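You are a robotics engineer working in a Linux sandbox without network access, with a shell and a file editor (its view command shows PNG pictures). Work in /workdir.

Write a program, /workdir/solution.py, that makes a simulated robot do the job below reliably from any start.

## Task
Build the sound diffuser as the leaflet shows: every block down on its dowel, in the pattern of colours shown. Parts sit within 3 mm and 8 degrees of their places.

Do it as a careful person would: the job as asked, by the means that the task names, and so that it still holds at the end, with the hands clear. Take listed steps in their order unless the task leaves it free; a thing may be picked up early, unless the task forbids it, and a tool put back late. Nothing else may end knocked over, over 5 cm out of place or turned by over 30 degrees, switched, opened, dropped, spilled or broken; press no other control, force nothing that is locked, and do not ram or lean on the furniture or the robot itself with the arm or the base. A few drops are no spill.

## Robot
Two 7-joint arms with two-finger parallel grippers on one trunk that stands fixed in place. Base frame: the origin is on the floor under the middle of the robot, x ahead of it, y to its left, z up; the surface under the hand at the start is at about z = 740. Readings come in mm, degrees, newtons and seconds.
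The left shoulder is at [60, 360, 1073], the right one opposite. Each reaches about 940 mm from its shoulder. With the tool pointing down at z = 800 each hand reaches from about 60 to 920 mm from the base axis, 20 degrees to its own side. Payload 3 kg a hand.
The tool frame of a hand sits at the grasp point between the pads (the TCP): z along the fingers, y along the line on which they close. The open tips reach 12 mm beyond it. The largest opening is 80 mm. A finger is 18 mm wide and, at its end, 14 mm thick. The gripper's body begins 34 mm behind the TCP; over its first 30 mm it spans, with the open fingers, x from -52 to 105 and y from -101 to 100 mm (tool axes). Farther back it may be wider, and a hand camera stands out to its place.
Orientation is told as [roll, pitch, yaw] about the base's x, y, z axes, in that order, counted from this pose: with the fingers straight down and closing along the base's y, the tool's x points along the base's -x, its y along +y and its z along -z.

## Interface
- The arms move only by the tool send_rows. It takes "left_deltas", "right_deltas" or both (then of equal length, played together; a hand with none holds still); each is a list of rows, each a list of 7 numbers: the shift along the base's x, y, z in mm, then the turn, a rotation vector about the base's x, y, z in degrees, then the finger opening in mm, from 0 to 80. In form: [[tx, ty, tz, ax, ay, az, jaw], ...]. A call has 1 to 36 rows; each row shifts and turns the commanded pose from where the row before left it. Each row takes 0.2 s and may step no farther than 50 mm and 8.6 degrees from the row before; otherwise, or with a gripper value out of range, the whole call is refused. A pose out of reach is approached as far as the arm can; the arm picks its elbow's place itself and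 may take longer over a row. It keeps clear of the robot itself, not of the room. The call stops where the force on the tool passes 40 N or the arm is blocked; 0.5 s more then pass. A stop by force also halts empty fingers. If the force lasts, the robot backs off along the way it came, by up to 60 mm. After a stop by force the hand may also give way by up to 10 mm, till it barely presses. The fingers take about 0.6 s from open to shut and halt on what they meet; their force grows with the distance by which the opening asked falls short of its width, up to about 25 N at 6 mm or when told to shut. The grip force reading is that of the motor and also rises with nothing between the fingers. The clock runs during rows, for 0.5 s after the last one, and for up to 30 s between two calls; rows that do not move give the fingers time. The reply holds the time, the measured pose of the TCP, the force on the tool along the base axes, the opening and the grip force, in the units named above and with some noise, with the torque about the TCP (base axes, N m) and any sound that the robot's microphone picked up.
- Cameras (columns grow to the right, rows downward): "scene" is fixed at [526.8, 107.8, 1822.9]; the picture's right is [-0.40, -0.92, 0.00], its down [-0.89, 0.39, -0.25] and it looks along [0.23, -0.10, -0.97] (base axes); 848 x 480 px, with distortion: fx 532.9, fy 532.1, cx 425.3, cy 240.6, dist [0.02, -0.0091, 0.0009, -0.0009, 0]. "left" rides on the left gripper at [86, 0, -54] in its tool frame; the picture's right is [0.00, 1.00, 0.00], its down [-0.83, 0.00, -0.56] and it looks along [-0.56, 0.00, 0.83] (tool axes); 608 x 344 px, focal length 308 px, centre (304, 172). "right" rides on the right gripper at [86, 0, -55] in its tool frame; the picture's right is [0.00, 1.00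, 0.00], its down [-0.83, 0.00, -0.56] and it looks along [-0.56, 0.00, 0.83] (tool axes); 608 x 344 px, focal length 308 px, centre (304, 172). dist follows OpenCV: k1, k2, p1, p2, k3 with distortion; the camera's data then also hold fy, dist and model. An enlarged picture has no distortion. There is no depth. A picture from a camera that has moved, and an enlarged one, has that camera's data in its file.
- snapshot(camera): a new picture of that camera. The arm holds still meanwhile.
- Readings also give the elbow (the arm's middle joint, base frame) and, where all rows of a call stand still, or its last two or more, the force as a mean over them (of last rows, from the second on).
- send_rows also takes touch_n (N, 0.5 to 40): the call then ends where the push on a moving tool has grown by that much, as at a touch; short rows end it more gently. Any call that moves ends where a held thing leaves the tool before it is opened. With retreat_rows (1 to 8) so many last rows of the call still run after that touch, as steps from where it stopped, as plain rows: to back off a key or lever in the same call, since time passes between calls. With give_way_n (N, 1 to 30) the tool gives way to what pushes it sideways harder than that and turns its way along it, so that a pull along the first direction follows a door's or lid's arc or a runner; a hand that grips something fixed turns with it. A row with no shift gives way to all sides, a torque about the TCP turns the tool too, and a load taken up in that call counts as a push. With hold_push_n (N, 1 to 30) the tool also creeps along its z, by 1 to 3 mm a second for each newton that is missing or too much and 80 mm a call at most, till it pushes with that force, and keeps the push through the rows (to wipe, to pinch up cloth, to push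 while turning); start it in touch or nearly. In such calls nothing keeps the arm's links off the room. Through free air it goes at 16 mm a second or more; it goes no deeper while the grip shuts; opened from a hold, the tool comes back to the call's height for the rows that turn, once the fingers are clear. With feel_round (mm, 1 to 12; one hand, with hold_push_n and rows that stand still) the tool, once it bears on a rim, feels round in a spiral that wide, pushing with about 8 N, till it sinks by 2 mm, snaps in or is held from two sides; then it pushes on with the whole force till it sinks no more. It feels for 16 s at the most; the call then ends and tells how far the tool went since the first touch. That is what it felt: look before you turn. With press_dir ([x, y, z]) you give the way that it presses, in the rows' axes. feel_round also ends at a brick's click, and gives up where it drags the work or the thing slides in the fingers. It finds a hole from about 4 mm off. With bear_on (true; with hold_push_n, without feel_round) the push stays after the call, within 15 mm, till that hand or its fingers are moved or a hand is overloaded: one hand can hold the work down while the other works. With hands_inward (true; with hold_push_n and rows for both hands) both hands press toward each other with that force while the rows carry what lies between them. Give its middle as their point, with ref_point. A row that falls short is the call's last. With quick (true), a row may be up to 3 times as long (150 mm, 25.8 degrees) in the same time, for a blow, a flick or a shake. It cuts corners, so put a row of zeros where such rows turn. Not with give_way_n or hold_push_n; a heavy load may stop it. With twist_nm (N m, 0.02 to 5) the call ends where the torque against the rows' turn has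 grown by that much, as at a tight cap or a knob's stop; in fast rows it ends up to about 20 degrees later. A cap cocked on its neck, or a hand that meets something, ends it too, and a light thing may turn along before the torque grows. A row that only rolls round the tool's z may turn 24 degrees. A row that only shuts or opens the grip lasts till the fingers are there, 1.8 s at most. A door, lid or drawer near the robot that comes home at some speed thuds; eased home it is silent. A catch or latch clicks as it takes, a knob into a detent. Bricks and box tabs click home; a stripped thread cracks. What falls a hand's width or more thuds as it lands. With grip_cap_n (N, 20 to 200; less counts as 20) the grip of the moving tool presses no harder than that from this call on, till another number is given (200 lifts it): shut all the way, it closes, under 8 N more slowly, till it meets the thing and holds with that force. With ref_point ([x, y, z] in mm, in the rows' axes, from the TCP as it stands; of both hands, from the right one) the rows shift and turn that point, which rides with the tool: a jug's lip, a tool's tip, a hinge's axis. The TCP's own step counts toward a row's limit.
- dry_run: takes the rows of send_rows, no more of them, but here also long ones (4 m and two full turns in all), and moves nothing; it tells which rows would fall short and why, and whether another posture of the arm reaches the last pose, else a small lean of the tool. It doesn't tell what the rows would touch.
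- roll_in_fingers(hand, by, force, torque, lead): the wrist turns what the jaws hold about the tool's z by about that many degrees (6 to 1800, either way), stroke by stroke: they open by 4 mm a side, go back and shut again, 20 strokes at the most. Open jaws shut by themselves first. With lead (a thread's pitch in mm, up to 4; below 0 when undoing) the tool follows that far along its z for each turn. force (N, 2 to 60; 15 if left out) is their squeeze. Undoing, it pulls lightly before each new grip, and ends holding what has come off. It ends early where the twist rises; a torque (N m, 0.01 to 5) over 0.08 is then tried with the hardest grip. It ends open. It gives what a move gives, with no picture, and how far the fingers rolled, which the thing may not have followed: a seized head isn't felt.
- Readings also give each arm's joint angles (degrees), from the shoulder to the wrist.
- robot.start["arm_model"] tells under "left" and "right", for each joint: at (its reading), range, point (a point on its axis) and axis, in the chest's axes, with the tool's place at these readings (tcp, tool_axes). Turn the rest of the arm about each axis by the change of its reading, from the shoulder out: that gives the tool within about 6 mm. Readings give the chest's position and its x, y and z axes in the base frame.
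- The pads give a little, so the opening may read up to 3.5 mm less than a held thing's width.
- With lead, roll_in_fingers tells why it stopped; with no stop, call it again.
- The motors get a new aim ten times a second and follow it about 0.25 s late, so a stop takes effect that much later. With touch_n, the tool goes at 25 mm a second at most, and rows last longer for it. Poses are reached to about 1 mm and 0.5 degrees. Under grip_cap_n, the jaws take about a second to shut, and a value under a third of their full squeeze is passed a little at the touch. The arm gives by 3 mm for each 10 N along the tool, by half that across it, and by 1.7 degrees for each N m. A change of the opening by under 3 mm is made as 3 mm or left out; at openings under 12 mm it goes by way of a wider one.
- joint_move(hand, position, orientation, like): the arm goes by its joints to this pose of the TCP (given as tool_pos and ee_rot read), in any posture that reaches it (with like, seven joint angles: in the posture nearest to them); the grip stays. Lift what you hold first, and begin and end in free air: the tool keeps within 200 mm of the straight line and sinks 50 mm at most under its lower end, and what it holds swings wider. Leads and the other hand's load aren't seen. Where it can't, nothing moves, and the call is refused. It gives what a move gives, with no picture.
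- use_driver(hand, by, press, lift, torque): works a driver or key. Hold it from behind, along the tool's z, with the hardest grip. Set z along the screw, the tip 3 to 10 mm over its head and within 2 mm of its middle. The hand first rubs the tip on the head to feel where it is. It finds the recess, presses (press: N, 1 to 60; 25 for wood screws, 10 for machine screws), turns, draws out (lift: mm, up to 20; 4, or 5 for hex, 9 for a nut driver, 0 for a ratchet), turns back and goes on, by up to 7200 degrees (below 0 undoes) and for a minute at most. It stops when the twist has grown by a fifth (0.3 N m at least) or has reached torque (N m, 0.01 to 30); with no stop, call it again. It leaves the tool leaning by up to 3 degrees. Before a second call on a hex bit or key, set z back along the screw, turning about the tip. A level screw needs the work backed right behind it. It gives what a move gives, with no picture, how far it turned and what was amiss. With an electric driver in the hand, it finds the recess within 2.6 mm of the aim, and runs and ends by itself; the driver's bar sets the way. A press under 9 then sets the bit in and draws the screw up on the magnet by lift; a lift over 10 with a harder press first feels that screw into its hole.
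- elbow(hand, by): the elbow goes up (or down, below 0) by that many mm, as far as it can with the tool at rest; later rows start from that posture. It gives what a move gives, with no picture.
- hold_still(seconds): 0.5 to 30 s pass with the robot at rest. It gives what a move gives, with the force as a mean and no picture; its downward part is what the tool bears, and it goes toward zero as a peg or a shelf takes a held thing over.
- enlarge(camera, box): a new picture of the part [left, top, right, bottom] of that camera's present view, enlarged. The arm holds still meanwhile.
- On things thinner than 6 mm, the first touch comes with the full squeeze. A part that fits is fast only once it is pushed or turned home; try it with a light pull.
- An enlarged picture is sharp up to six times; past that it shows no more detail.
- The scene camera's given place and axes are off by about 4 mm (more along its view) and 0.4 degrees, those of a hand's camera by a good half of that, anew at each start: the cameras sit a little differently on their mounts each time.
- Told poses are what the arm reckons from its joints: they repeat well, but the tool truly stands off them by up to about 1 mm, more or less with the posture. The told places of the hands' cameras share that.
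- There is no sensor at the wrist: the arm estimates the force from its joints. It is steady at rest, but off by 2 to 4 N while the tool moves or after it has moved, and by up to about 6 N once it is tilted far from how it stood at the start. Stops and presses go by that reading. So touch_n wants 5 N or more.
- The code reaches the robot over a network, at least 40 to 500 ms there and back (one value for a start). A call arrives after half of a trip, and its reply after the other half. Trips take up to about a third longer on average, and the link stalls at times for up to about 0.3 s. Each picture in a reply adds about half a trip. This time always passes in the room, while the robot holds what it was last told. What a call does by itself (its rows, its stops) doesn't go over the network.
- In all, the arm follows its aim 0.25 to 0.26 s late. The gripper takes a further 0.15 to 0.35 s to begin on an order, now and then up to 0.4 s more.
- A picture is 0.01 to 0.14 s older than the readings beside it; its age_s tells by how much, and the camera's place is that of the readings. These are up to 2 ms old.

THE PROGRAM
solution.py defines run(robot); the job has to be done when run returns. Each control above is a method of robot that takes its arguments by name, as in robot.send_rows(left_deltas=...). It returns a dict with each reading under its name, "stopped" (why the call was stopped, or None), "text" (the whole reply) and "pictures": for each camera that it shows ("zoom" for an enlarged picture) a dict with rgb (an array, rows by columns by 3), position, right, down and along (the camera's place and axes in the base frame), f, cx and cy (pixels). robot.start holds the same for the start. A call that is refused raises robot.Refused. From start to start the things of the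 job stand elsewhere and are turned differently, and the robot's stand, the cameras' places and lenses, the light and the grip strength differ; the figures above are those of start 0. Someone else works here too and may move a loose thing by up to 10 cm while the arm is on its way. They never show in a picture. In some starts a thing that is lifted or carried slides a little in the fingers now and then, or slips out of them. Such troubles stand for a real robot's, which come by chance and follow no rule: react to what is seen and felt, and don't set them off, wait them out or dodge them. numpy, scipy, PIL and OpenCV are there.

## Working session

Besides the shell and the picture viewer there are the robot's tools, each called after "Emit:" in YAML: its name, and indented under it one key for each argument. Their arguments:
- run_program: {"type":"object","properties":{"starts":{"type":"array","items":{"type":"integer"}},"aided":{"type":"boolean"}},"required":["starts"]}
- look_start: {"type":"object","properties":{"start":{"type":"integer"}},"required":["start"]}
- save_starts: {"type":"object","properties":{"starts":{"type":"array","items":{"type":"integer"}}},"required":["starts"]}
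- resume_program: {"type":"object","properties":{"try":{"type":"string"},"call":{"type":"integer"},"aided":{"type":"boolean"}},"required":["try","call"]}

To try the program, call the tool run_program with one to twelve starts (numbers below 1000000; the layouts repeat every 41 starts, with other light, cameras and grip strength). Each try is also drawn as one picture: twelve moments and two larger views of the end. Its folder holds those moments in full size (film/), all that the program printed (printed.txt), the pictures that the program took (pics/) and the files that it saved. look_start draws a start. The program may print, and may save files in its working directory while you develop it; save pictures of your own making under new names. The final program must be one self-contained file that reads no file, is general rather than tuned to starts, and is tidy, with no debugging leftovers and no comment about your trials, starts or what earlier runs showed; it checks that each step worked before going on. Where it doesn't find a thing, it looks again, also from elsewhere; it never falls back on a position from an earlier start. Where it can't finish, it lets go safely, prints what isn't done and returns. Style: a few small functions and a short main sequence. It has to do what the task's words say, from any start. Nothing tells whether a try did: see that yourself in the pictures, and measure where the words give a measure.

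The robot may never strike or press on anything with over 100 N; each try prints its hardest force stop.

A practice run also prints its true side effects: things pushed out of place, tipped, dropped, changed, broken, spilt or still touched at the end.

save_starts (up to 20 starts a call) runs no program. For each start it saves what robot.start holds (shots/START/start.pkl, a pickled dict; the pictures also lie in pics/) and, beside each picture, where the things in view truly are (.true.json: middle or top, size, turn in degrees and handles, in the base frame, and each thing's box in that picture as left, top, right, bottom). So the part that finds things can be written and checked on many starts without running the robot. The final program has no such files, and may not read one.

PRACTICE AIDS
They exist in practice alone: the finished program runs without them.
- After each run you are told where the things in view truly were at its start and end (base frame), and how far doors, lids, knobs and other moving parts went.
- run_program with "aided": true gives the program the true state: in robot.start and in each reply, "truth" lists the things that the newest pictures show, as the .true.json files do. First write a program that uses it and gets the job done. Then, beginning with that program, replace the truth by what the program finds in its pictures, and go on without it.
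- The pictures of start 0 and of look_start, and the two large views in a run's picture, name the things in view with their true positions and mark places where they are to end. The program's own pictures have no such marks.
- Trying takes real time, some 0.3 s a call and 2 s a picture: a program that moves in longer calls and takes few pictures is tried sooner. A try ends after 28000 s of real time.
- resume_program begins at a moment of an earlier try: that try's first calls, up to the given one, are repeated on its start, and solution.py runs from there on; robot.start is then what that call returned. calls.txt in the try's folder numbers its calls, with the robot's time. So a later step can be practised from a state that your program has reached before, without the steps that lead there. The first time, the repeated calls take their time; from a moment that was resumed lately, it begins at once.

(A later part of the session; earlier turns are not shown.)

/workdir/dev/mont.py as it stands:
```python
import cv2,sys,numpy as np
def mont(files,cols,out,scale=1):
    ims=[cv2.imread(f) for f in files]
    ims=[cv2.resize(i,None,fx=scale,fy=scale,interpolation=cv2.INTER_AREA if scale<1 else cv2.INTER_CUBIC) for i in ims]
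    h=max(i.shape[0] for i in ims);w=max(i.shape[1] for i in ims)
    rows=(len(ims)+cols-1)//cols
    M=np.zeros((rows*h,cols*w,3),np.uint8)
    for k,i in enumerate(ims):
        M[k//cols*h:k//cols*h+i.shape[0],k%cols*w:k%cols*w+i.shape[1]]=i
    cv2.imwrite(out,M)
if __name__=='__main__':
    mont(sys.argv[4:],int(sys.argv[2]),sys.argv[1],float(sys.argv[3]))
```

View /workdir/view/m1.png

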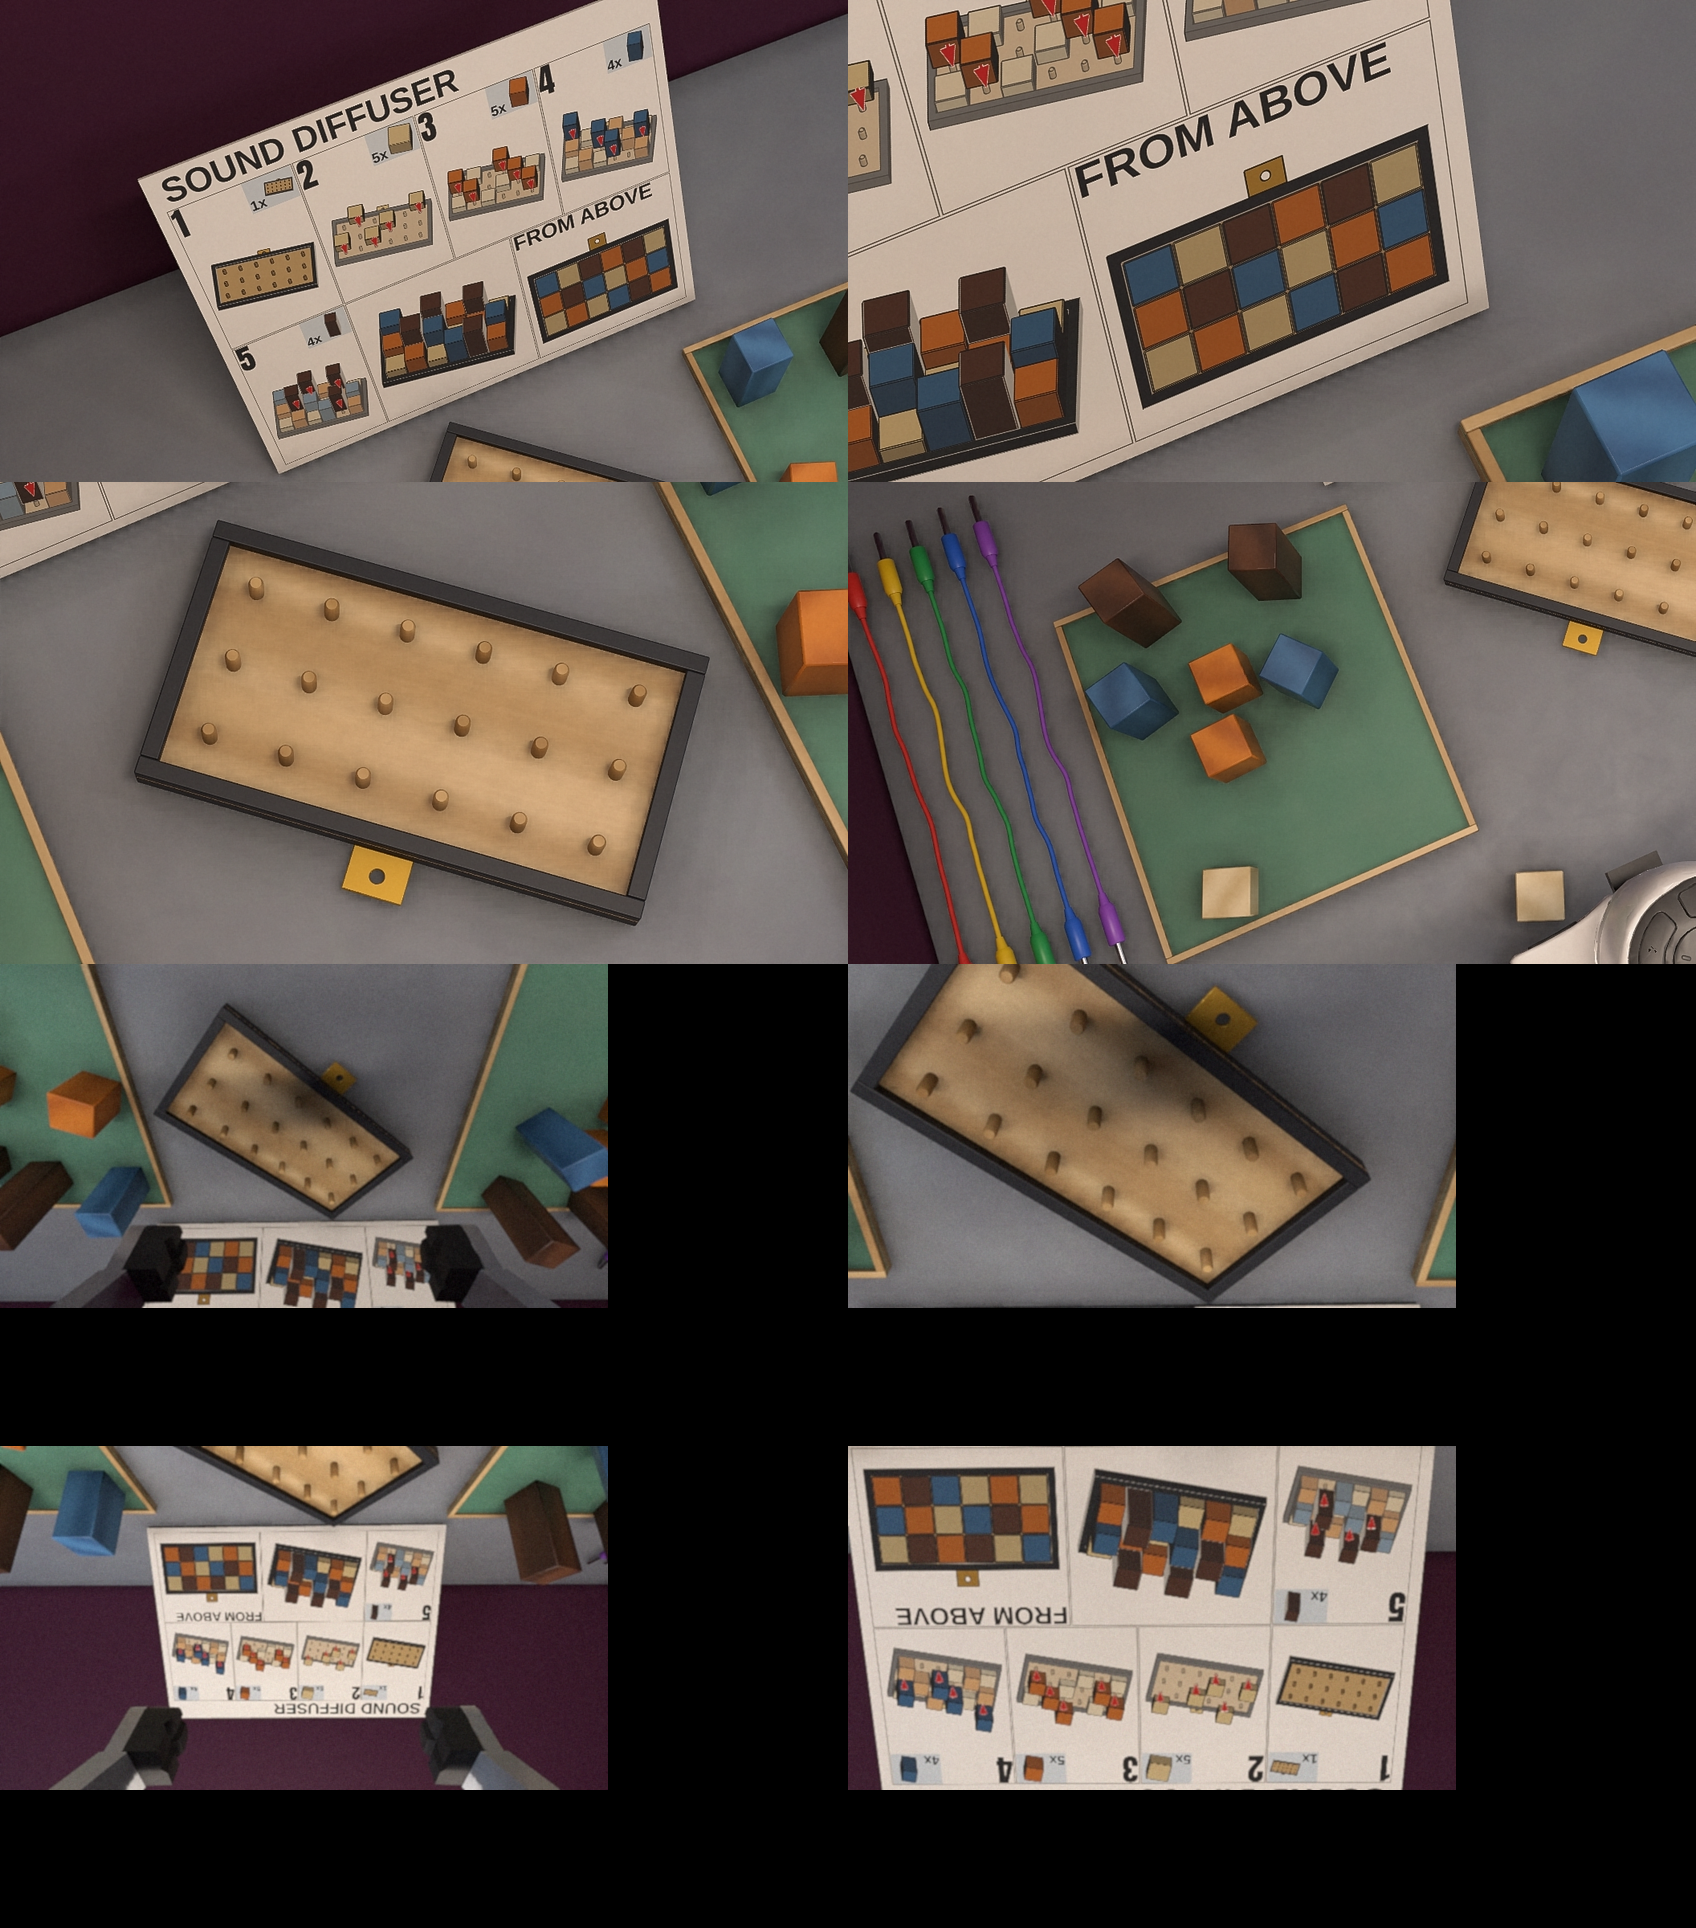

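View /workdir/runs/004_start0/film.png

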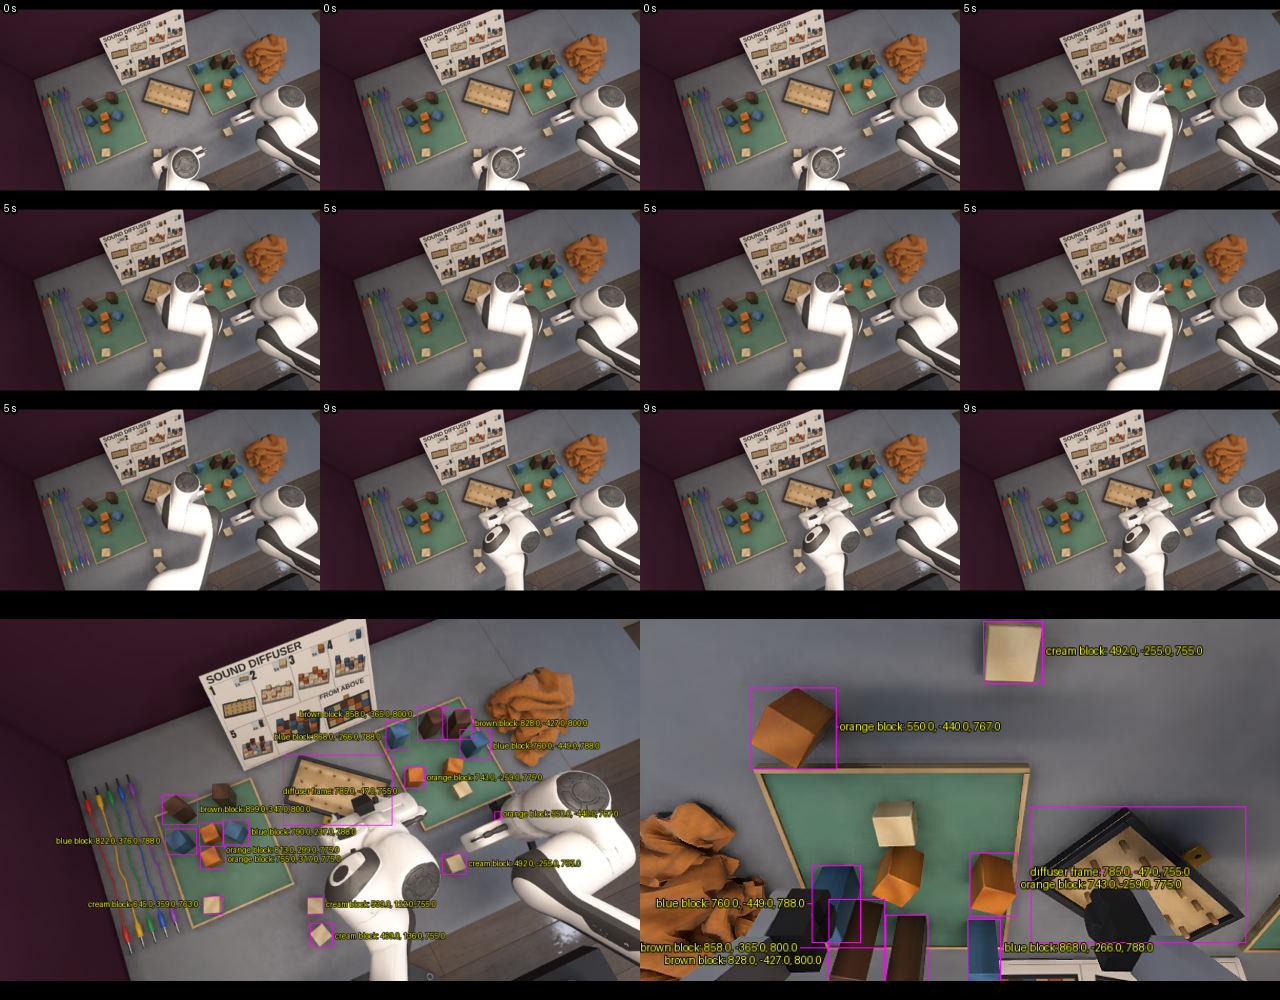

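```bash
cd /workdir; cat > dev/reach.py <<'E'
import json,pickle,numpy as np
for s in range(40):
    T={}
    for c in ('scene','left','right'):
        for t in json.load(open(f'shots/{s}/pics/000_{c}.true.json'))['things']:
            T[(t['name'],tuple(t['centre']))]=t
    f=[t for t in T.values() if 'frame' in t['name']][0]
    a=np.radians(f['yaw']);u=np.array([np.cos(a),np.sin(a)]);v=np.array([-u[1],u[0]])
    c=np.array(f['centre'][:2])-12*v
    cells=np.array([c+u*42*(i-2.5)+v*42*(j-1) for i in range(6) for j in range(3)])
    dl=np.linalg.norm(cells-[60,360],axis=1);dr=np.linalg.norm(cells-[60,-360],axis=1)
    B=np.array([t['centre'][:2] for t in T.values() if 'block' in t['name']])
    db=np.minimum(np.linalg.norm(B-[60,360],axis=1),np.linalg.norm(B-[60,-360],axis=1))
    print(s,'cells best-arm max %.0f  n>795: %d | L max %.0f R max %.0f | blocks max %.0f n>795 %d'%(np.minimum(dl,dr).max(),(np.minimum(dl,dr)>795).sum(),dl.max(),dr.max(),db.max(),(db>795).sum()))
E
python3 dev/reach.py
python3 - <<'E'
import cv2
im=cv2.imread('/workdir/runs/004_start0/pics/003_zoom.png')
cv2.imwrite('/workdir/view/m1.png',cv2.resize(im,None,fx=2,fy=2,interpolation=cv2.INTER_CUBIC))
E
cat runs/004_start0/pics/003_zoom.json
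```

```text
0 cells best-arm max 908  n>795: 10 | L max 909 R max 908 | blocks max 839 n>795 3
1 cells best-arm max 799  n>795: 1 | L max 809 R max 827 | blocks max 721 n>795 0
2 cells best-arm max 823  n>795: 4 | L max 877 R max 871 | blocks max 781 n>795 0
3 cells best-arm max 844  n>795: 11 | L max 844 R max 958 | blocks max 840 n>795 3
4 cells best-arm max 722  n>795: 0 | L max 767 R max 805 | blocks max 735 n>795 0
5 cells best-arm max 791  n>795: 0 | L max 826 R max 796 | blocks max 751 n>795 0
6 cells best-arm max 784  n>795: 0 | L max 790 R max 804 | blocks max 725 n>795 0
7 cells best-arm max 847  n>795: 4 | L max 865 R max 868 | blocks max 814 n>795 4
8 cells best-arm max 758  n>795: 0 | L max 799 R max 841 | blocks max 707 n>795 0
9 cells best-arm max 856  n>795: 7 | L max 897 R max 887 | blocks max 823 n>795 4
10 cells best-arm max 896  n>795: 9 | L max 896 R max 897 | blocks max 839 n>795 3
11 cells best-arm max 784  n>795: 0 | L max 902 R max 784 | blocks max 791 n>795 0
12 cells best-arm max 780  n>795: 0 | L max 799 R max 891 | blocks max 841 n>795 3
13 cells best-arm max 757  n>795: 0 | L max 757 R max 854 | blocks max 760 n>795 0
14 cells best-arm max 790  n>795: 0 | L max 821 R max 793 | blocks max 719 n>795 0
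15 cells best-arm max 773  n>795: 0 | L max 863 R max 773 | blocks max 730 n>795 0
16 cells best-arm max 769  n>795: 0 | L max 769 R max 902 | blocks max 775 n>795 0
17 cells best-arm max 764  n>795: 0 | L max 786 R max 776 | blocks max 707 n>795 0
18 cells best-arm max 767  n>795: 0 | L max 795 R max 839 | blocks max 729 n>795 0
19 cells best-arm max 861  n>795: 6 | L max 861 R max 924 | blocks max 845 n>795 4
20 cells best-arm max 791  n>795: 0 | L max 791 R max 870 | blocks max 791 n>795 0
21 cells best-arm max 797  n>795: 1 | L max 797 R max 871 | blocks max 726 n>795 0
22 cells best-arm max 832  n>795: 3 | L max 832 R max 900 | blocks max 800 n>795 1
23 cells best-arm max 799  n>795: 1 | L max 826 R max 859 | blocks max 788 n>795 0
24 cells best-arm max 835  n>795: 5 | L max 835 R max 937 | blocks max 813 n>795 3
25 cells best-arm max 771  n>795: 0 | L max 840 R max 818 | blocks max 784 n>795 0
26 cells best-arm max 885  n>795: 8 | L max 904 R max 907 | blocks max 840 n>795 6
27 cells best-arm max 740  n>795: 0 | L max 770 R max 810 | blocks max 710 n>795 0
28 cells best-arm max 843  n>795: 3 | L max 843 R max 913 | blocks max 831 n>795 5
29 cells best-arm max 787  n>795: 0 | L max 792 R max 819 | blocks max 745 n>795 0
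30 cells best-arm max 868  n>795: 10 | L max 887 R max 958 | blocks max 794 n>795 0
31 cells best-arm max 772  n>795: 0 | L max 820 R max 843 | blocks max 758 n>795 0
32 cells best-arm max 724  n>795: 0 | L max 787 R max 788 | blocks max 718 n>795 0
33 cells best-arm max 774  n>795: 0 | L max 865 R max 774 | blocks max 790 n>795 0
34 cells best-arm max 843  n>795: 4 | L max 870 R max 853 | blocks max 791 n>795 0
35 cells best-arm max 765  n>795: 0 | L max 851 R max 776 | blocks max 712 n>795 0
36 cells best-arm max 847  n>795: 5 | L max 847 R max 972 | blocks max 814 n>795 2
37 cells best-arm max 811  n>795: 2 | L max 903 R max 830 | blocks max 811 n>795 3
38 cells best-arm max 782  n>795: 0 | L max 872 R max 782 | blocks max 754 n>795 0
39 cells best-arm max 794  n>795: 0 | L max 806 R max 844 | blocks max 723 n>795 0
{"position": [526.8, 107.8, 1822.9], "right": [-0.4003, -0.9164, 0.0], "down": [-0.8876, 0.3878, -0.2485], "along": [0.2277, -0.0995, -0.9686], "f": 2136.8, "cx": 334.8, "cy": 283.4, "age_s": 0.095}
```

View /workdir/view/m1.png

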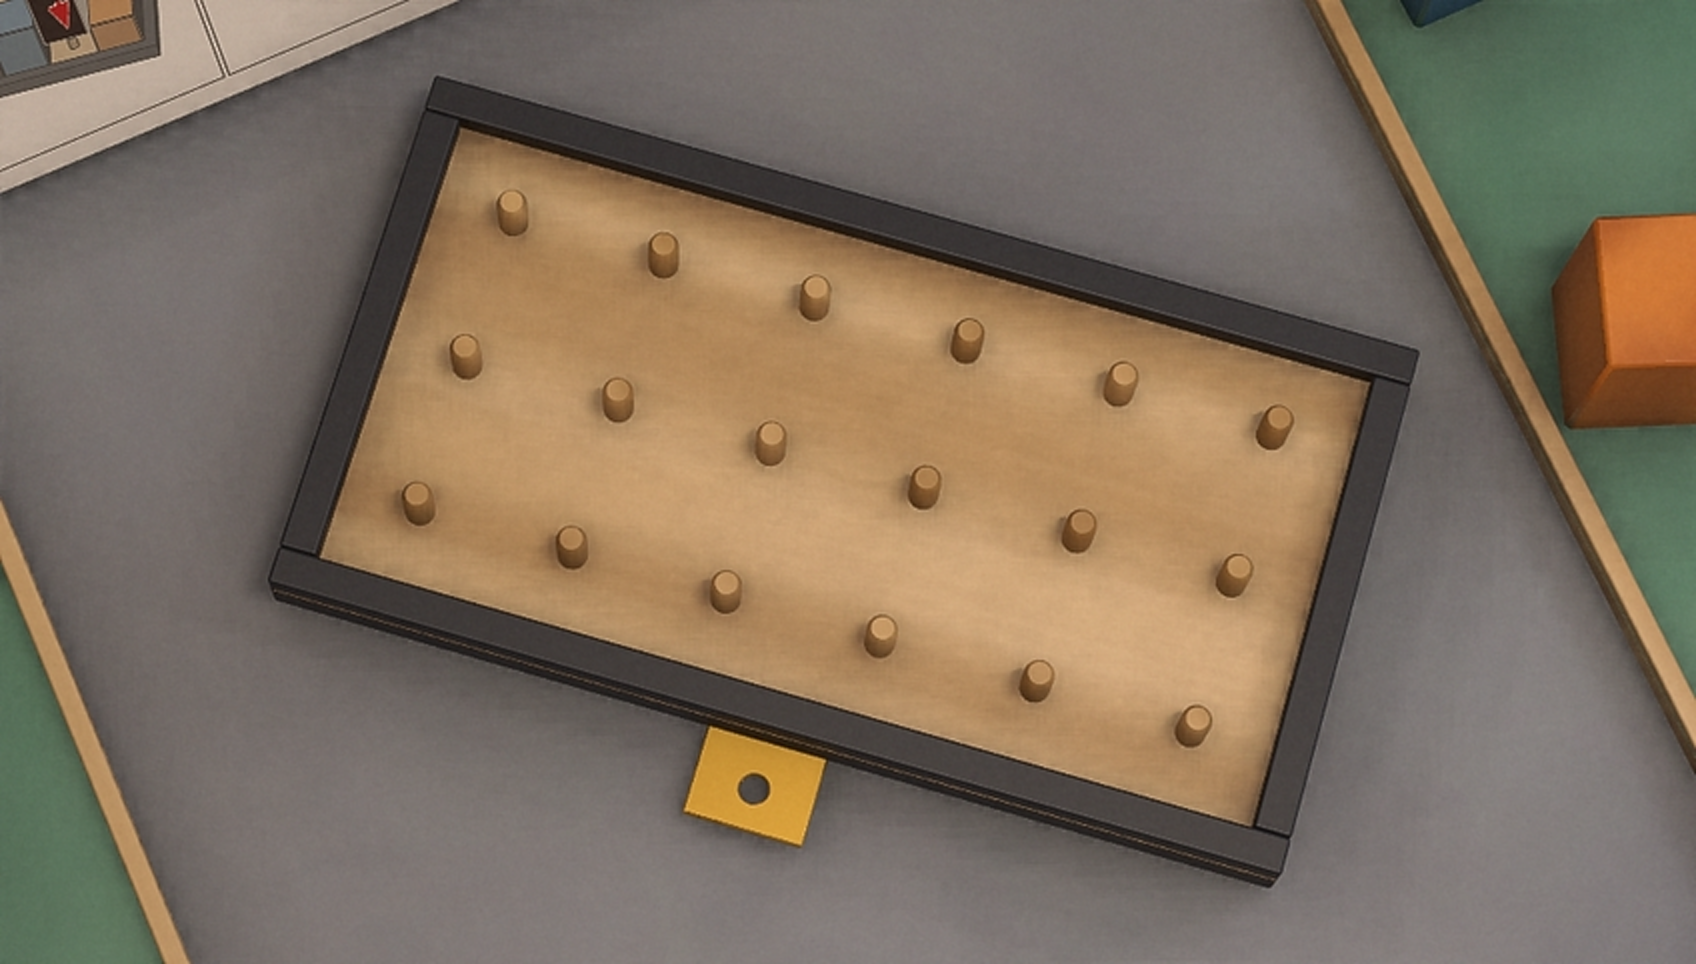

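```bash
cd /workdir; cat > dev/lib.py <<'E'
import numpy as np, pickle, cv2
from scipy.spatial.transform import Rotation as Rot
DOWN=np.diag([-1.,1.,-1.])
def rz(a): return Rot.from_euler('z',a,degrees=True).as_matrix()
def ry(a): return Rot.from_euler('y',a,degrees=True).as_matrix()
def rx(a): return Rot.from_euler('x',a,degrees=True).as_matrix()
class B:
    def __init__(s,robot):
        s.r=robot; s.last=robot.start; s.jaw={'left':80,'right':80}; s.log=[]
    def pose(s,h):
        return np.array(s.last[h+'_tool_pos']), Rot.from_euler('xyz',s.last[h+'_ee_rot'],degrees=True).as_matrix()@DOWN
    def rows(s,h,rows,**k):
        r=s.r.send_rows(**{h+'_deltas':[list(map(float,x)) for x in rows]},**k); s.last=r; return r
    def go(s,h,p=None,R=None,jaw=None,step=35,astep=7,still=0,**k):
        p0,R0=s.pose(h)
        p=p0 if p is None else np.array(p,float); R=R0 if R is None else R
        if jaw is not None: s.jaw[h]=jaw
        rv=Rot.from_matrix(R@R0.T).as_rotvec(degrees=True)
        n=int(max(1,np.ceil(np.linalg.norm(p-p0)/step),np.ceil(np.linalg.norm(rv)/astep)))
        rows=[[*(p-p0)/n,*rv/n,s.jaw[h]]]*n+[[0]*6+[s.jaw[h]]]*still
        while rows:
            r=s.rows(h,rows[:36],**k); rows=rows[36:]
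            if r['stopped']: break
        s.show(h,p); return r
    def show(s,h,p=None):
        r=s.last
        print(h,'t',r['time'],'aim',None if p is None else np.round(p,1),'at',r[h+'_tool_pos'],r[h+'_ee_rot'],'F',r[h+'_wrist_force'],'T',r[h+'_wrist_torque'],'open',r[h+'_opening'],r[h+'_gripper_force'],'stop',r['stopped'],[l for l in r['text'].split('\n') if not l.startswith(('left_','right_','chest','time','left joints','right joints'))])
    def snap(s,c):
        r=s.r.snapshot(camera=c); s.truth=r.get('truth'); return r['pictures'][c]
    def zoom(s,c,box):
        r=s.r.enlarge(camera=c,box=box); return r['pictures']['zoom']
E
cat > solution.py <<'E'
import sys; sys.path.insert(0,'/workdir/dev')
from lib import *
def run(robot):
    b=B(robot)
    print(robot.start.keys()); print(robot.start['truth'][:2])
    R=rz(69-90)@DOWN
    b.go('left',[539,122,860],R,jaw=60); b.snap('left')
    b.go('left',[539,122,760],R); b.snap('left')
    b.go('left',jaw=0); b.snap('left')
    b.go('left',[539,122,900],R); b.snap('left')
    # show the underside to the right camera
    b.go('left',[560,0,1000],rx(-75)@DOWN)
    b.go('right',[560,-230,1000],rz(90)@ry(-55)@DOWN); b.snap('right'); b.zoom('right',[204,100,404,240])
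    b.go('left',[560,60,980],DOWN); b.snap('right')
    b.go('left',[560,60,980],rz(-90)@DOWN); b.snap('right')
    b.go('right',[527,-296,1000],DOWN)
    b.go('left',[500,200,900],DOWN)
    b.go('left',[500,200,763],DOWN)
    b.go('left',[500,200,750],DOWN,step=3,touch_n=6)
    b.go('left',jaw=60)
    b.go('left',[500,200,900],DOWN)
    # frame: near short side
    a=np.radians(50);u=np.array([np.cos(a),np.sin(a),0]);v=np.array([-u[1],u[0],0])
    c=np.array([785,-47,0])-12*v
    g=c-129*u
    R=rz(50-90)@DOWN
    b.go('left',[500,300,1000],DOWN)
    b.go('right',g+[0,0,900],R,jaw=30); b.snap('right')
    b.go('right',g+[0,0,800],R); b.snap('right')
    b.go('right',g+[0,0,764],R,step=5,touch_n=8)
    b.go('right',jaw=0); b.snap('right')
    b.go('right',g+[-60,0,764],R,step=5,touch_n=20); b.snap('right')
    b.go('right',g+[-120,0,764],R,step=5,touch_n=20); b.snap('right')
    b.go('right',jaw=30)
    b.go('right',b.pose('right')[0]+[0,0,150]); b.snap('right'); b.snap('scene')
E
```

```text
(no output)
```

Emit:
run_program:
  starts: [0]
  aided: true

```text
start 0: the program ran to its end; ended at 59 s after 38 calls; force stops 0; side effects: none; picture: runs/005_start0/film.png
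truly, at the start (base frame, mm): diffuser frame middle [785.0, -47.0, 755.0], turned 50.0 degrees; cream block middle [645.0, 359.0, 763.0], turned -20.0 degrees; orange block middle [550.0, -440.0, 767.0], turned 143.0 degrees; cream block middle [469.0, 136.0, 755.0], turned 16.0 degrees; blue block middle [822.0, 376.0, 788.0], turned -165.0 degrees; brown block middle [899.0, 347.0, 800.0], turned 105.0 degrees; orange block middle [743.0, -259.0, 775.0], turned -21.0 degrees; orange block middle [755.0, 317.0, 775.0], turned -86.0 degrees; brown block middle [858.0, -365.0, 800.0], turned -88.0 degrees; blue block middle [868.0, -266.0, 788.0], turned 91.0 degrees; cream block middle [492.0, -255.0, 755.0], turned -92.0 degrees; orange block middle [813.0, 299.0, 775.0], turned -87.0 degrees; blue block middle [760.0, -449.0, 788.0], turned -86.0 degrees; blue block middle [790.0, 237.0, 788.0], turned 43.0 degrees; cream block middle [539.0, 122.0, 755.0], turned 69.0 degrees; brown block middle [828.0, -427.0, 800.0], turned 162.0 degrees
truly, at the end (base frame, mm): diffuser frame middle [785.0, -47.0, 755.0], turned 50.0 degrees; cream block middle [645.0, 359.0, 763.0], turned -20.0 degrees; orange block middle [550.0, -440.0, 767.0], turned 143.0 degrees; cream block middle [469.0, 136.0, 755.0], turned 16.0 degrees; blue block middle [822.0, 376.0, 788.0], turned -165.0 degrees; brown block middle [899.0, 347.0, 800.0], turned 105.0 degrees; orange block middle [743.0, -259.0, 775.0], turned -21.0 degrees; orange block middle [755.0, 317.0, 775.0], turned -86.0 degrees; brown block middle [858.0, -365.0, 800.0], turned -88.0 degrees; blue block middle [868.0, -266.0, 788.0], turned 91.0 degrees; cream block middle [492.0, -255.0, 755.0], turned -92.0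 degrees; orange block middle [813.0, 299.0, 775.0], turned -87.0 degrees; blue block middle [760.0, -449.0, 788.0], turned -86.0 degrees; blue block middle [790.0, 237.0, 788.0], turned 43.0 degrees; cream block middle [500.0, 200.0, 755.0], turned 90.0 degrees; brown block middle [828.0, -427.0, 800.0], turned 162.0 degrees
1.6] T [0.02, 0.06, 0.07] open 39.8 24.7 stop None []
left t 34.2 aim [500. 200. 750.] at [500.5, 199.6, 760.0] [-0.1, 0.0, 0.0] F [0.2, 1.0, 1.6] T [-0.08, -0.03, 0.14] open 39.8 24.9 stop stopped in row 3 (left hand): the force on the tool changed by as much as was asked; the commanded pose now lies on the row's line, as far along as the tool got ["stopped in row 3 (left hand): the force on the tool changed by as much as was asked; the commanded pose now lies on the row's line, as far along as the tool got"]
left t 35.6 aim [500.5 199.6 760. ] at [500.5, 199.6, 760.0] [-0.1, 0.0, 0.0] F [0.0, 1.1, 1.6] T [-0.09, -0.04, 0.15] open 59.7 0.1 stop None []
left t 37.4 aim [500. 200. 900.] at [499.8, 199.9, 899.8] [-0.1, 0.0, 0.0] F [-1.0, -2.5, 2.1] T [0.12, 0.09, -0.08] open 59.7 0.0 stop None []
left t 39.1 aim [ 500.  300. 1000.] at [500.1, 300.2, 1000.0] [-0.1, 0.2, 0.3] F [0.0, -1.8, -0.4] T [0.13, -0.2, -0.03] open 59.7 0.0 stop None []
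right t 41.6 aim [ 711.3 -153.5  900. ] at [711.6, -152.8, 899.9] [-0.3, -0.2, -40.2] F [0.5, -1.8, -0.3] T [0.2, -0.24, -0.09] open 29.5 0.0 stop None []
right t 43.4 aim [ 711.3 -153.5  800. ] at [711.4, -154.2, 800.2] [0.2, 0.0, -40.0] F [1.4, -1.8, 0.2] T [0.15, -0.03, -0.06] open 29.5 0.2 stop None []
right t 45.8 aim [ 711.3 -153.5  764. ] at [711.7, -153.4, 782.7] [0.2, 0.0, -40.0] F [1.1, -2.0, 1.4] T [0.25, 0.03, -0.05] open 29.5 0.0 stop stopped in row 6 (right hand): the force on the tool changed by as much as was asked; the commanded pose now lies on the row's line, as far along as the tool got ["stopped in row 6 (right hand): the force on the tool changed by as much as was asked; the commanded pose now lies on the row's line, as far along as the tool got"]
right t 47.2 aim [ 711.7 -153.4  782.7] at [710.8, -154.0, 782.7] [0.2, 0.0, -40.0] F [1.2, -1.2, 0.9] T [0.25, 0.14, -0.09] open 0.0 19.6 stop None []
right t 51.0 aim [ 651.3 -153.5  764. ] at [651.5, -153.9, 765.0] [0.3, 0.0, -40.0] F [3.3, -1.0, -0.6] T [0.31, 0.24, -0.03] open 0.0 19.8 stop None []
right t 54.8 aim [ 591.3 -153.5  764. ] at [591.6, -153.6, 763.4] [-0.3, 0.3, -40.0] F [2.0, -2.4, -0.3] T [0.51, 0.07, -0.16] open 0.0 19.9 stop None []
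right t 56.7 aim [ 591.6 -153.6  763.4] at [591.6, -153.8, 763.2] [-0.3, 0.3, -40.0] F [2.1, -2.4, -0.3] T [0.51, 0.08, -0.17] open 30.0 0.0 stop None []
right t 58.5 aim [ 591.6 -153.8  913.2] at [591.1, -153.6, 913.0] [-0.3, 0.3, -40.0] F [1.6, -2.3, -1.9] T [0.28, 0.04, 0.14] open 30.0 0.0 stop None []
```

```bash
cd /workdir; cut -c1-260 runs/005_start0/printed.txt | head -24; cd runs/005_start0/pics; ls *.png; python3 /workdir/dev/mont.py /workdir/view/m1.png 3 1 $(ls *.png | grep -v 000_ | grep -v scene | head -12)
```

```text
dict_keys(['stopped', 'text', 'time', 'left_tool_pos', 'left_ee_rot', 'left_wrist_force', 'left_wrist_torque', 'left_opening', 'left_gripper_force', 'left_joint angles', 'left_elbow', 'right_tool_pos', 'right_ee_rot', 'right_wrist_force', 'right_wrist_torque',
[{'name': 'diffuser frame', 'centre': [785.0, -47.0, 755.0], 'size': [268.0, 168.0, 31.0], 'yaw': 50.0, 'tilt': 0, 'foot_top_z': [740.0, 771.0]}, {'name': 'cream block', 'centre': [645.0, 359.0, 763.0], 'size': [40.0, 40.0, 30.0], 'yaw': -20.0, 'tilt': 0, 'foo
left t 1.7 aim [539. 122. 860.] at [538.8, 122.0, 860.2] [-0.2, 0.0, -20.9] F [0.2, -2.0, 1.8] T [0.22, -0.07, 0.02] open 60.0 0.2 stop None []
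left t 3.7 aim [539. 122. 760.] at [539.0, 122.2, 759.6] [0.3, 0.0, -21.2] F [-0.8, -1.6, -0.2] T [0.19, -0.11, 0.01] open 60.0 0.0 stop None []
left t 6.2 aim [539.  122.2 759.6] at [538.9, 121.7, 760.0] [0.2, -0.1, -21.1] F [-0.9, -1.6, 1.2] T [0.24, -0.12, 0.06] open 39.8 25.2 stop None []
left t 8.4 aim [539. 122. 900.] at [538.7, 123.2, 899.9] [0.2, 0.0, -21.0] F [0.8, -0.9, 1.7] T [0.06, 0.07, -0.12] open 39.8 25.2 stop None []
left t 12.0 aim [ 560.    0. 1000.] at [560.7, -1.1, 1000.1] [-75.1, 0.0, 0.0] F [-2.6, -2.8, -2.5] T [-0.37, -0.15, -0.05] open 39.8 25.1 stop None []
right t 15.8 aim [ 560. -230. 1000.] at [560.4, -230.3, 1000.5] [-0.3, -55.1, 90.3] F [1.6, -2.1, -1.2] T [0.18, -0.18, 0.14] open 80.0 0.0 stop None []
left t 19.6 aim [560.  60. 980.] at [559.5, 59.4, 979.9] [0.1, 0.0, 0.2] F [-1.0, -2.7, -0.9] T [0.22, -0.16, 0.08] open 39.8 24.9 stop None []
left t 23.4 aim [560.  60. 980.] at [559.5, 59.4, 979.5] [-0.3, -0.2, -90.0] F [0.2, -0.3, 0.1] T [0.0, 0.13, -0.12] open 39.8 25.1 stop None []
right t 27.7 aim [ 527. -296. 1000.] at [527.2, -296.0, 1000.8] [-0.2, 0.2, -0.2] F [1.3, -0.4, -0.8] T [0.2, 0.05, 0.1] open 80.0 0.0 stop None []
left t 31.1 aim [500. 200. 900.] at [499.4, 200.6, 900.7] [0.0, -0.1, -0.4] F [-2.4, -0.6, -0.5] T [0.18, -0.25, -0.02] open 39.8 25.2 stop None []
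left t 32.8 aim [500. 200. 763.] at [500.4, 199.5, 762.6] [-0.1, -0.1, -0.1] F [0.5, -0.5, 1.6] T [0.02, 0.06, 0.07] open 39.8 24.7 stop None []
left t 34.2 aim [500. 200. 750.] at [500.5, 199.6, 760.0] [-0.1, 0.0, 0.0] F [0.2, 1.0, 1.6] T [-0.08, -0.03, 0.14] open 39.8 24.9 stop stopped in row 3 (left hand): the force on the tool changed by as much as was asked; the commanded pose now lies on the row'
left t 35.6 aim [500.5 199.6 760. ] at [500.5, 199.6, 760.0] [-0.1, 0.0, 0.0] F [0.0, 1.1, 1.6] T [-0.09, -0.04, 0.15] open 59.7 0.1 stop None []
left t 37.4 aim [500. 200. 900.] at [499.8, 199.9, 899.8] [-0.1, 0.0, 0.0] F [-1.0, -2.5, 2.1] T [0.12, 0.09, -0.08] open 59.7 0.0 stop None []
left t 39.1 aim [ 500.  300. 1000.] at [500.1, 300.2, 1000.0] [-0.1, 0.2, 0.3] F [0.0, -1.8, -0.4] T [0.13, -0.2, -0.03] open 59.7 0.0 stop None []
right t 41.6 aim [ 711.3 -153.5  900. ] at [711.6, -152.8, 899.9] [-0.3, -0.2, -40.2] F [0.5, -1.8, -0.3] T [0.2, -0.24, -0.09] open 29.5 0.0 stop None []
right t 43.4 aim [ 711.3 -153.5  800. ] at [711.4, -154.2, 800.2] [0.2, 0.0, -40.0] F [1.4, -1.8, 0.2] T [0.15, -0.03, -0.06] open 29.5 0.2 stop None []
right t 45.8 aim [ 711.3 -153.5  764. ] at [711.7, -153.4, 782.7] [0.2, 0.0, -40.0] F [1.1, -2.0, 1.4] T [0.25, 0.03, -0.05] open 29.5 0.0 stop stopped in row 6 (right hand): the force on the tool changed by as much as was asked; the commanded pose now lies on
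right t 47.2 aim [ 711.7 -153.4  782.7] at [710.8, -154.0, 782.7] [0.2, 0.0, -40.0] F [1.2, -1.2, 0.9] T [0.25, 0.14, -0.09] open 0.0 19.6 stop None []
right t 51.0 aim [ 651.3 -153.5  764. ] at [651.5, -153.9, 765.0] [0.3, 0.0, -40.0] F [3.3, -1.0, -0.6] T [0.31, 0.24, -0.03] open 0.0 19.8 stop None []
right t 54.8 aim [ 591.3 -153.5  764. ] at [591.6, -153.6, 763.4] [-0.3, 0.3, -40.0] F [2.0, -2.4, -0.3] T [0.51, 0.07, -0.16] open 0.0 19.9 stop None []
right t 56.7 aim [ 591.6 -153.6  763.4] at [591.6, -153.8, 763.2] [-0.3, 0.3, -40.0] F [2.1, -2.4, -0.3] T [0.51, 0.08, -0.17] open 30.0 0.0 stop None []
000_left.png
000_right.png
000_scene.png
002_left.png
004_left.png
007_left.png
009_left.png
013_right.png
014_zoom.png
017_right.png
019_right.png
031_right.png
033_right.png
037_right.png
040_right.png
042_right.png
046_right.png
047_scene.png
```

View /workdir/view/m1.png

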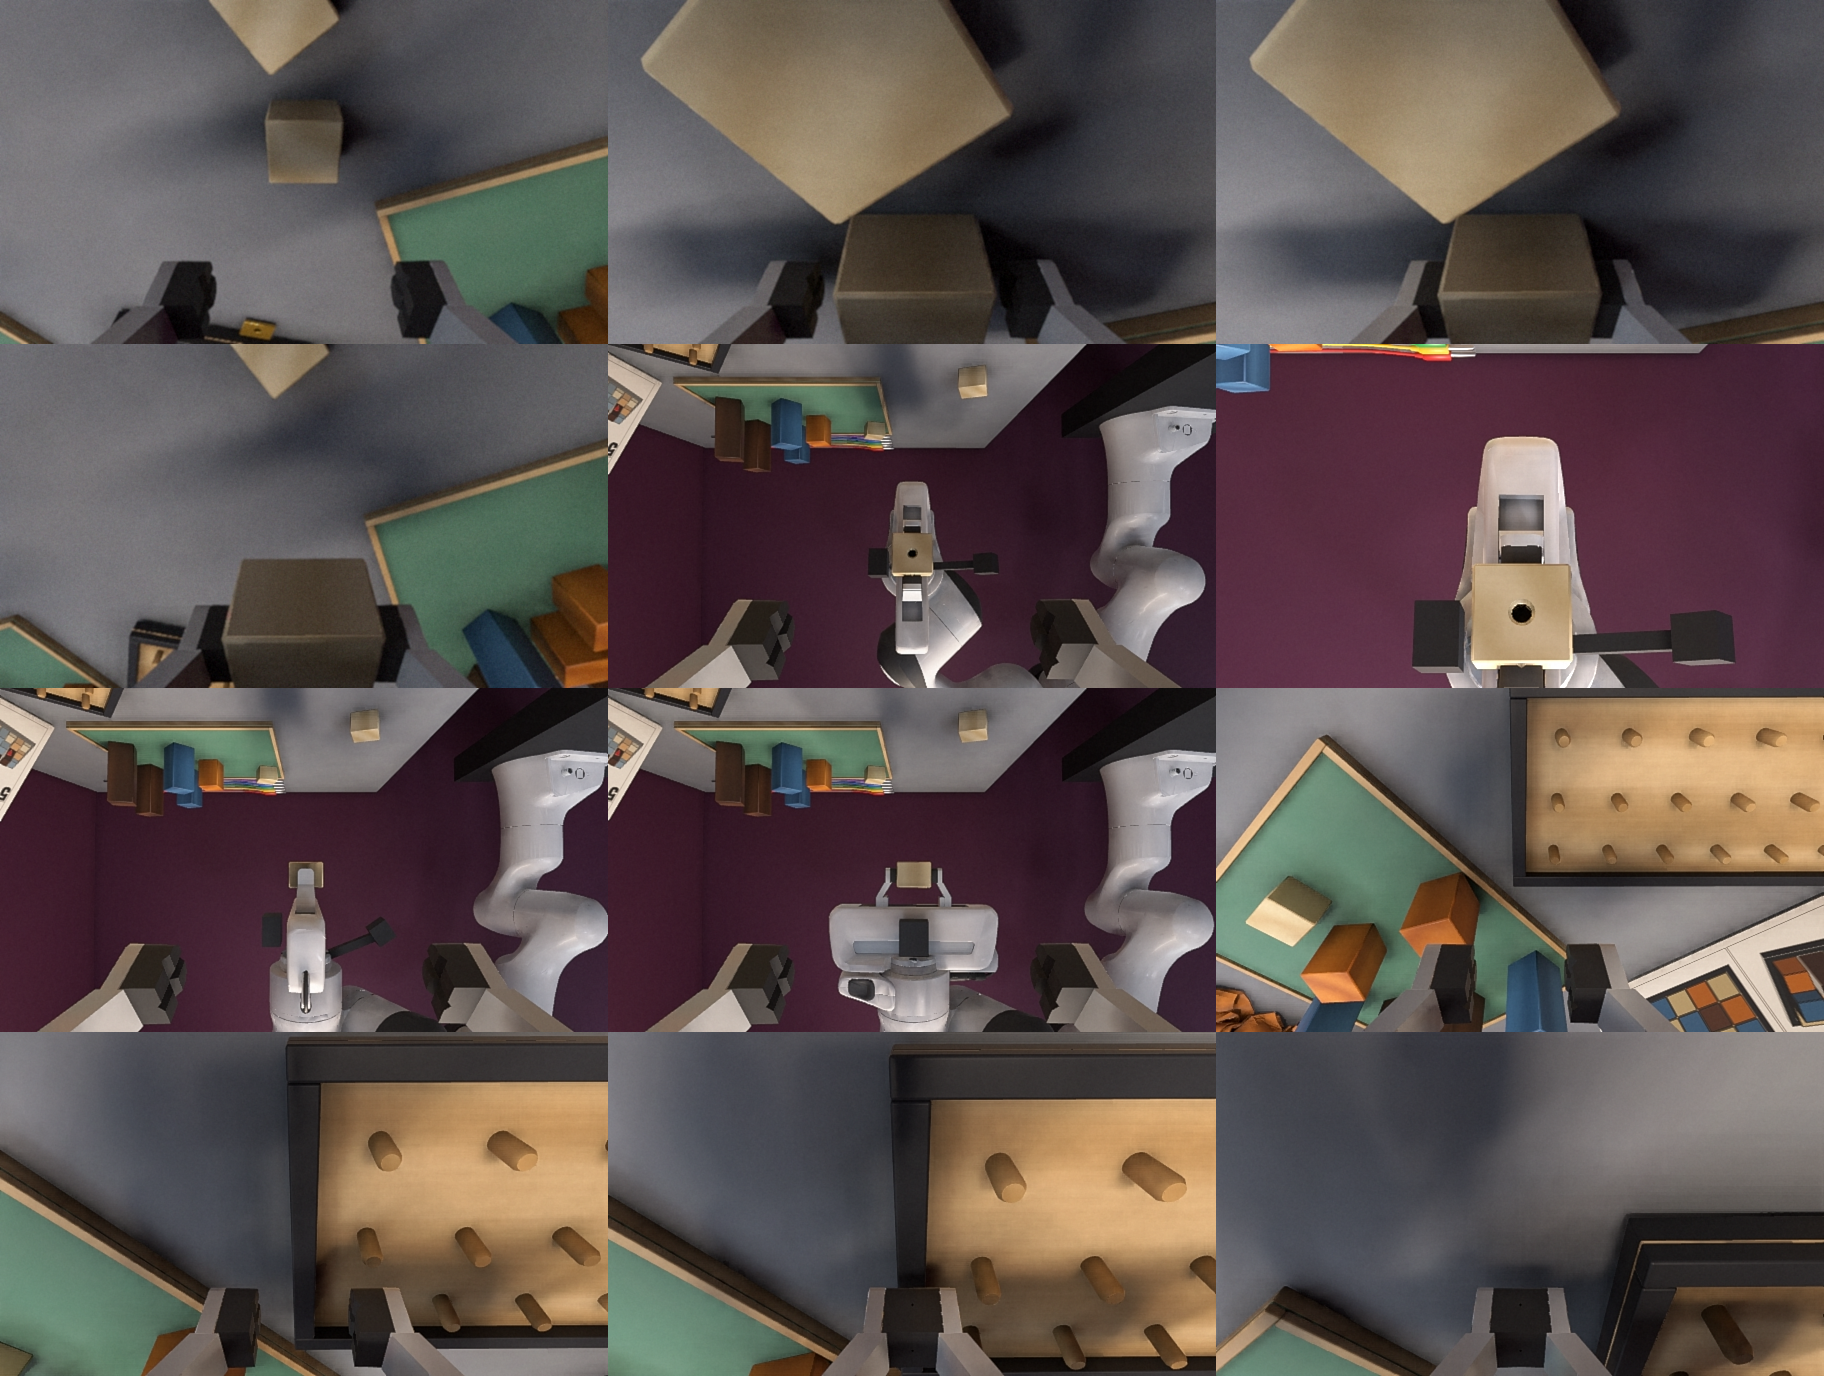

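```bash
cd /workdir; cat > solution.py <<'E'
import sys; sys.path.insert(0,'/workdir/dev')
from lib import *
def run(robot):
    b=B(robot)
    a=np.radians(50);u=np.array([np.cos(a),np.sin(a),0]);v=np.array([-u[1],u[0],0])
    c=np.array([785,-47,0])-12*v
    g=c-129*u+20.5*v
    R=rz(50-90)@DOWN
    b.go('left',[500,300,1000],DOWN)
    b.go('right',g+[0,0,900],R,jaw=30); b.snap('right')
    b.go('right',g+[0,0,800],R); b.snap('right')
    b.go('right',g+[0,0,750],R,step=5,touch_n=8)
    b.go('right',b.pose('right')[0]+[0,0,2]); b.snap('right')
    b.go('right',jaw=0); b.snap('right')
    p=b.pose('right')[0]
    b.go('right',p+[-60,0,0],R,step=5,touch_n=20); b.snap('right')
    b.go('right',p+[-120,0,0],R,step=5,touch_n=20); b.snap('right')
    b.go('right',jaw=30)
    b.go('right',b.pose('right')[0]+[0,0,150]); b.snap('right'); b.snap('scene')
    print(b.truth[0])
E
```

```text
(no output)
```

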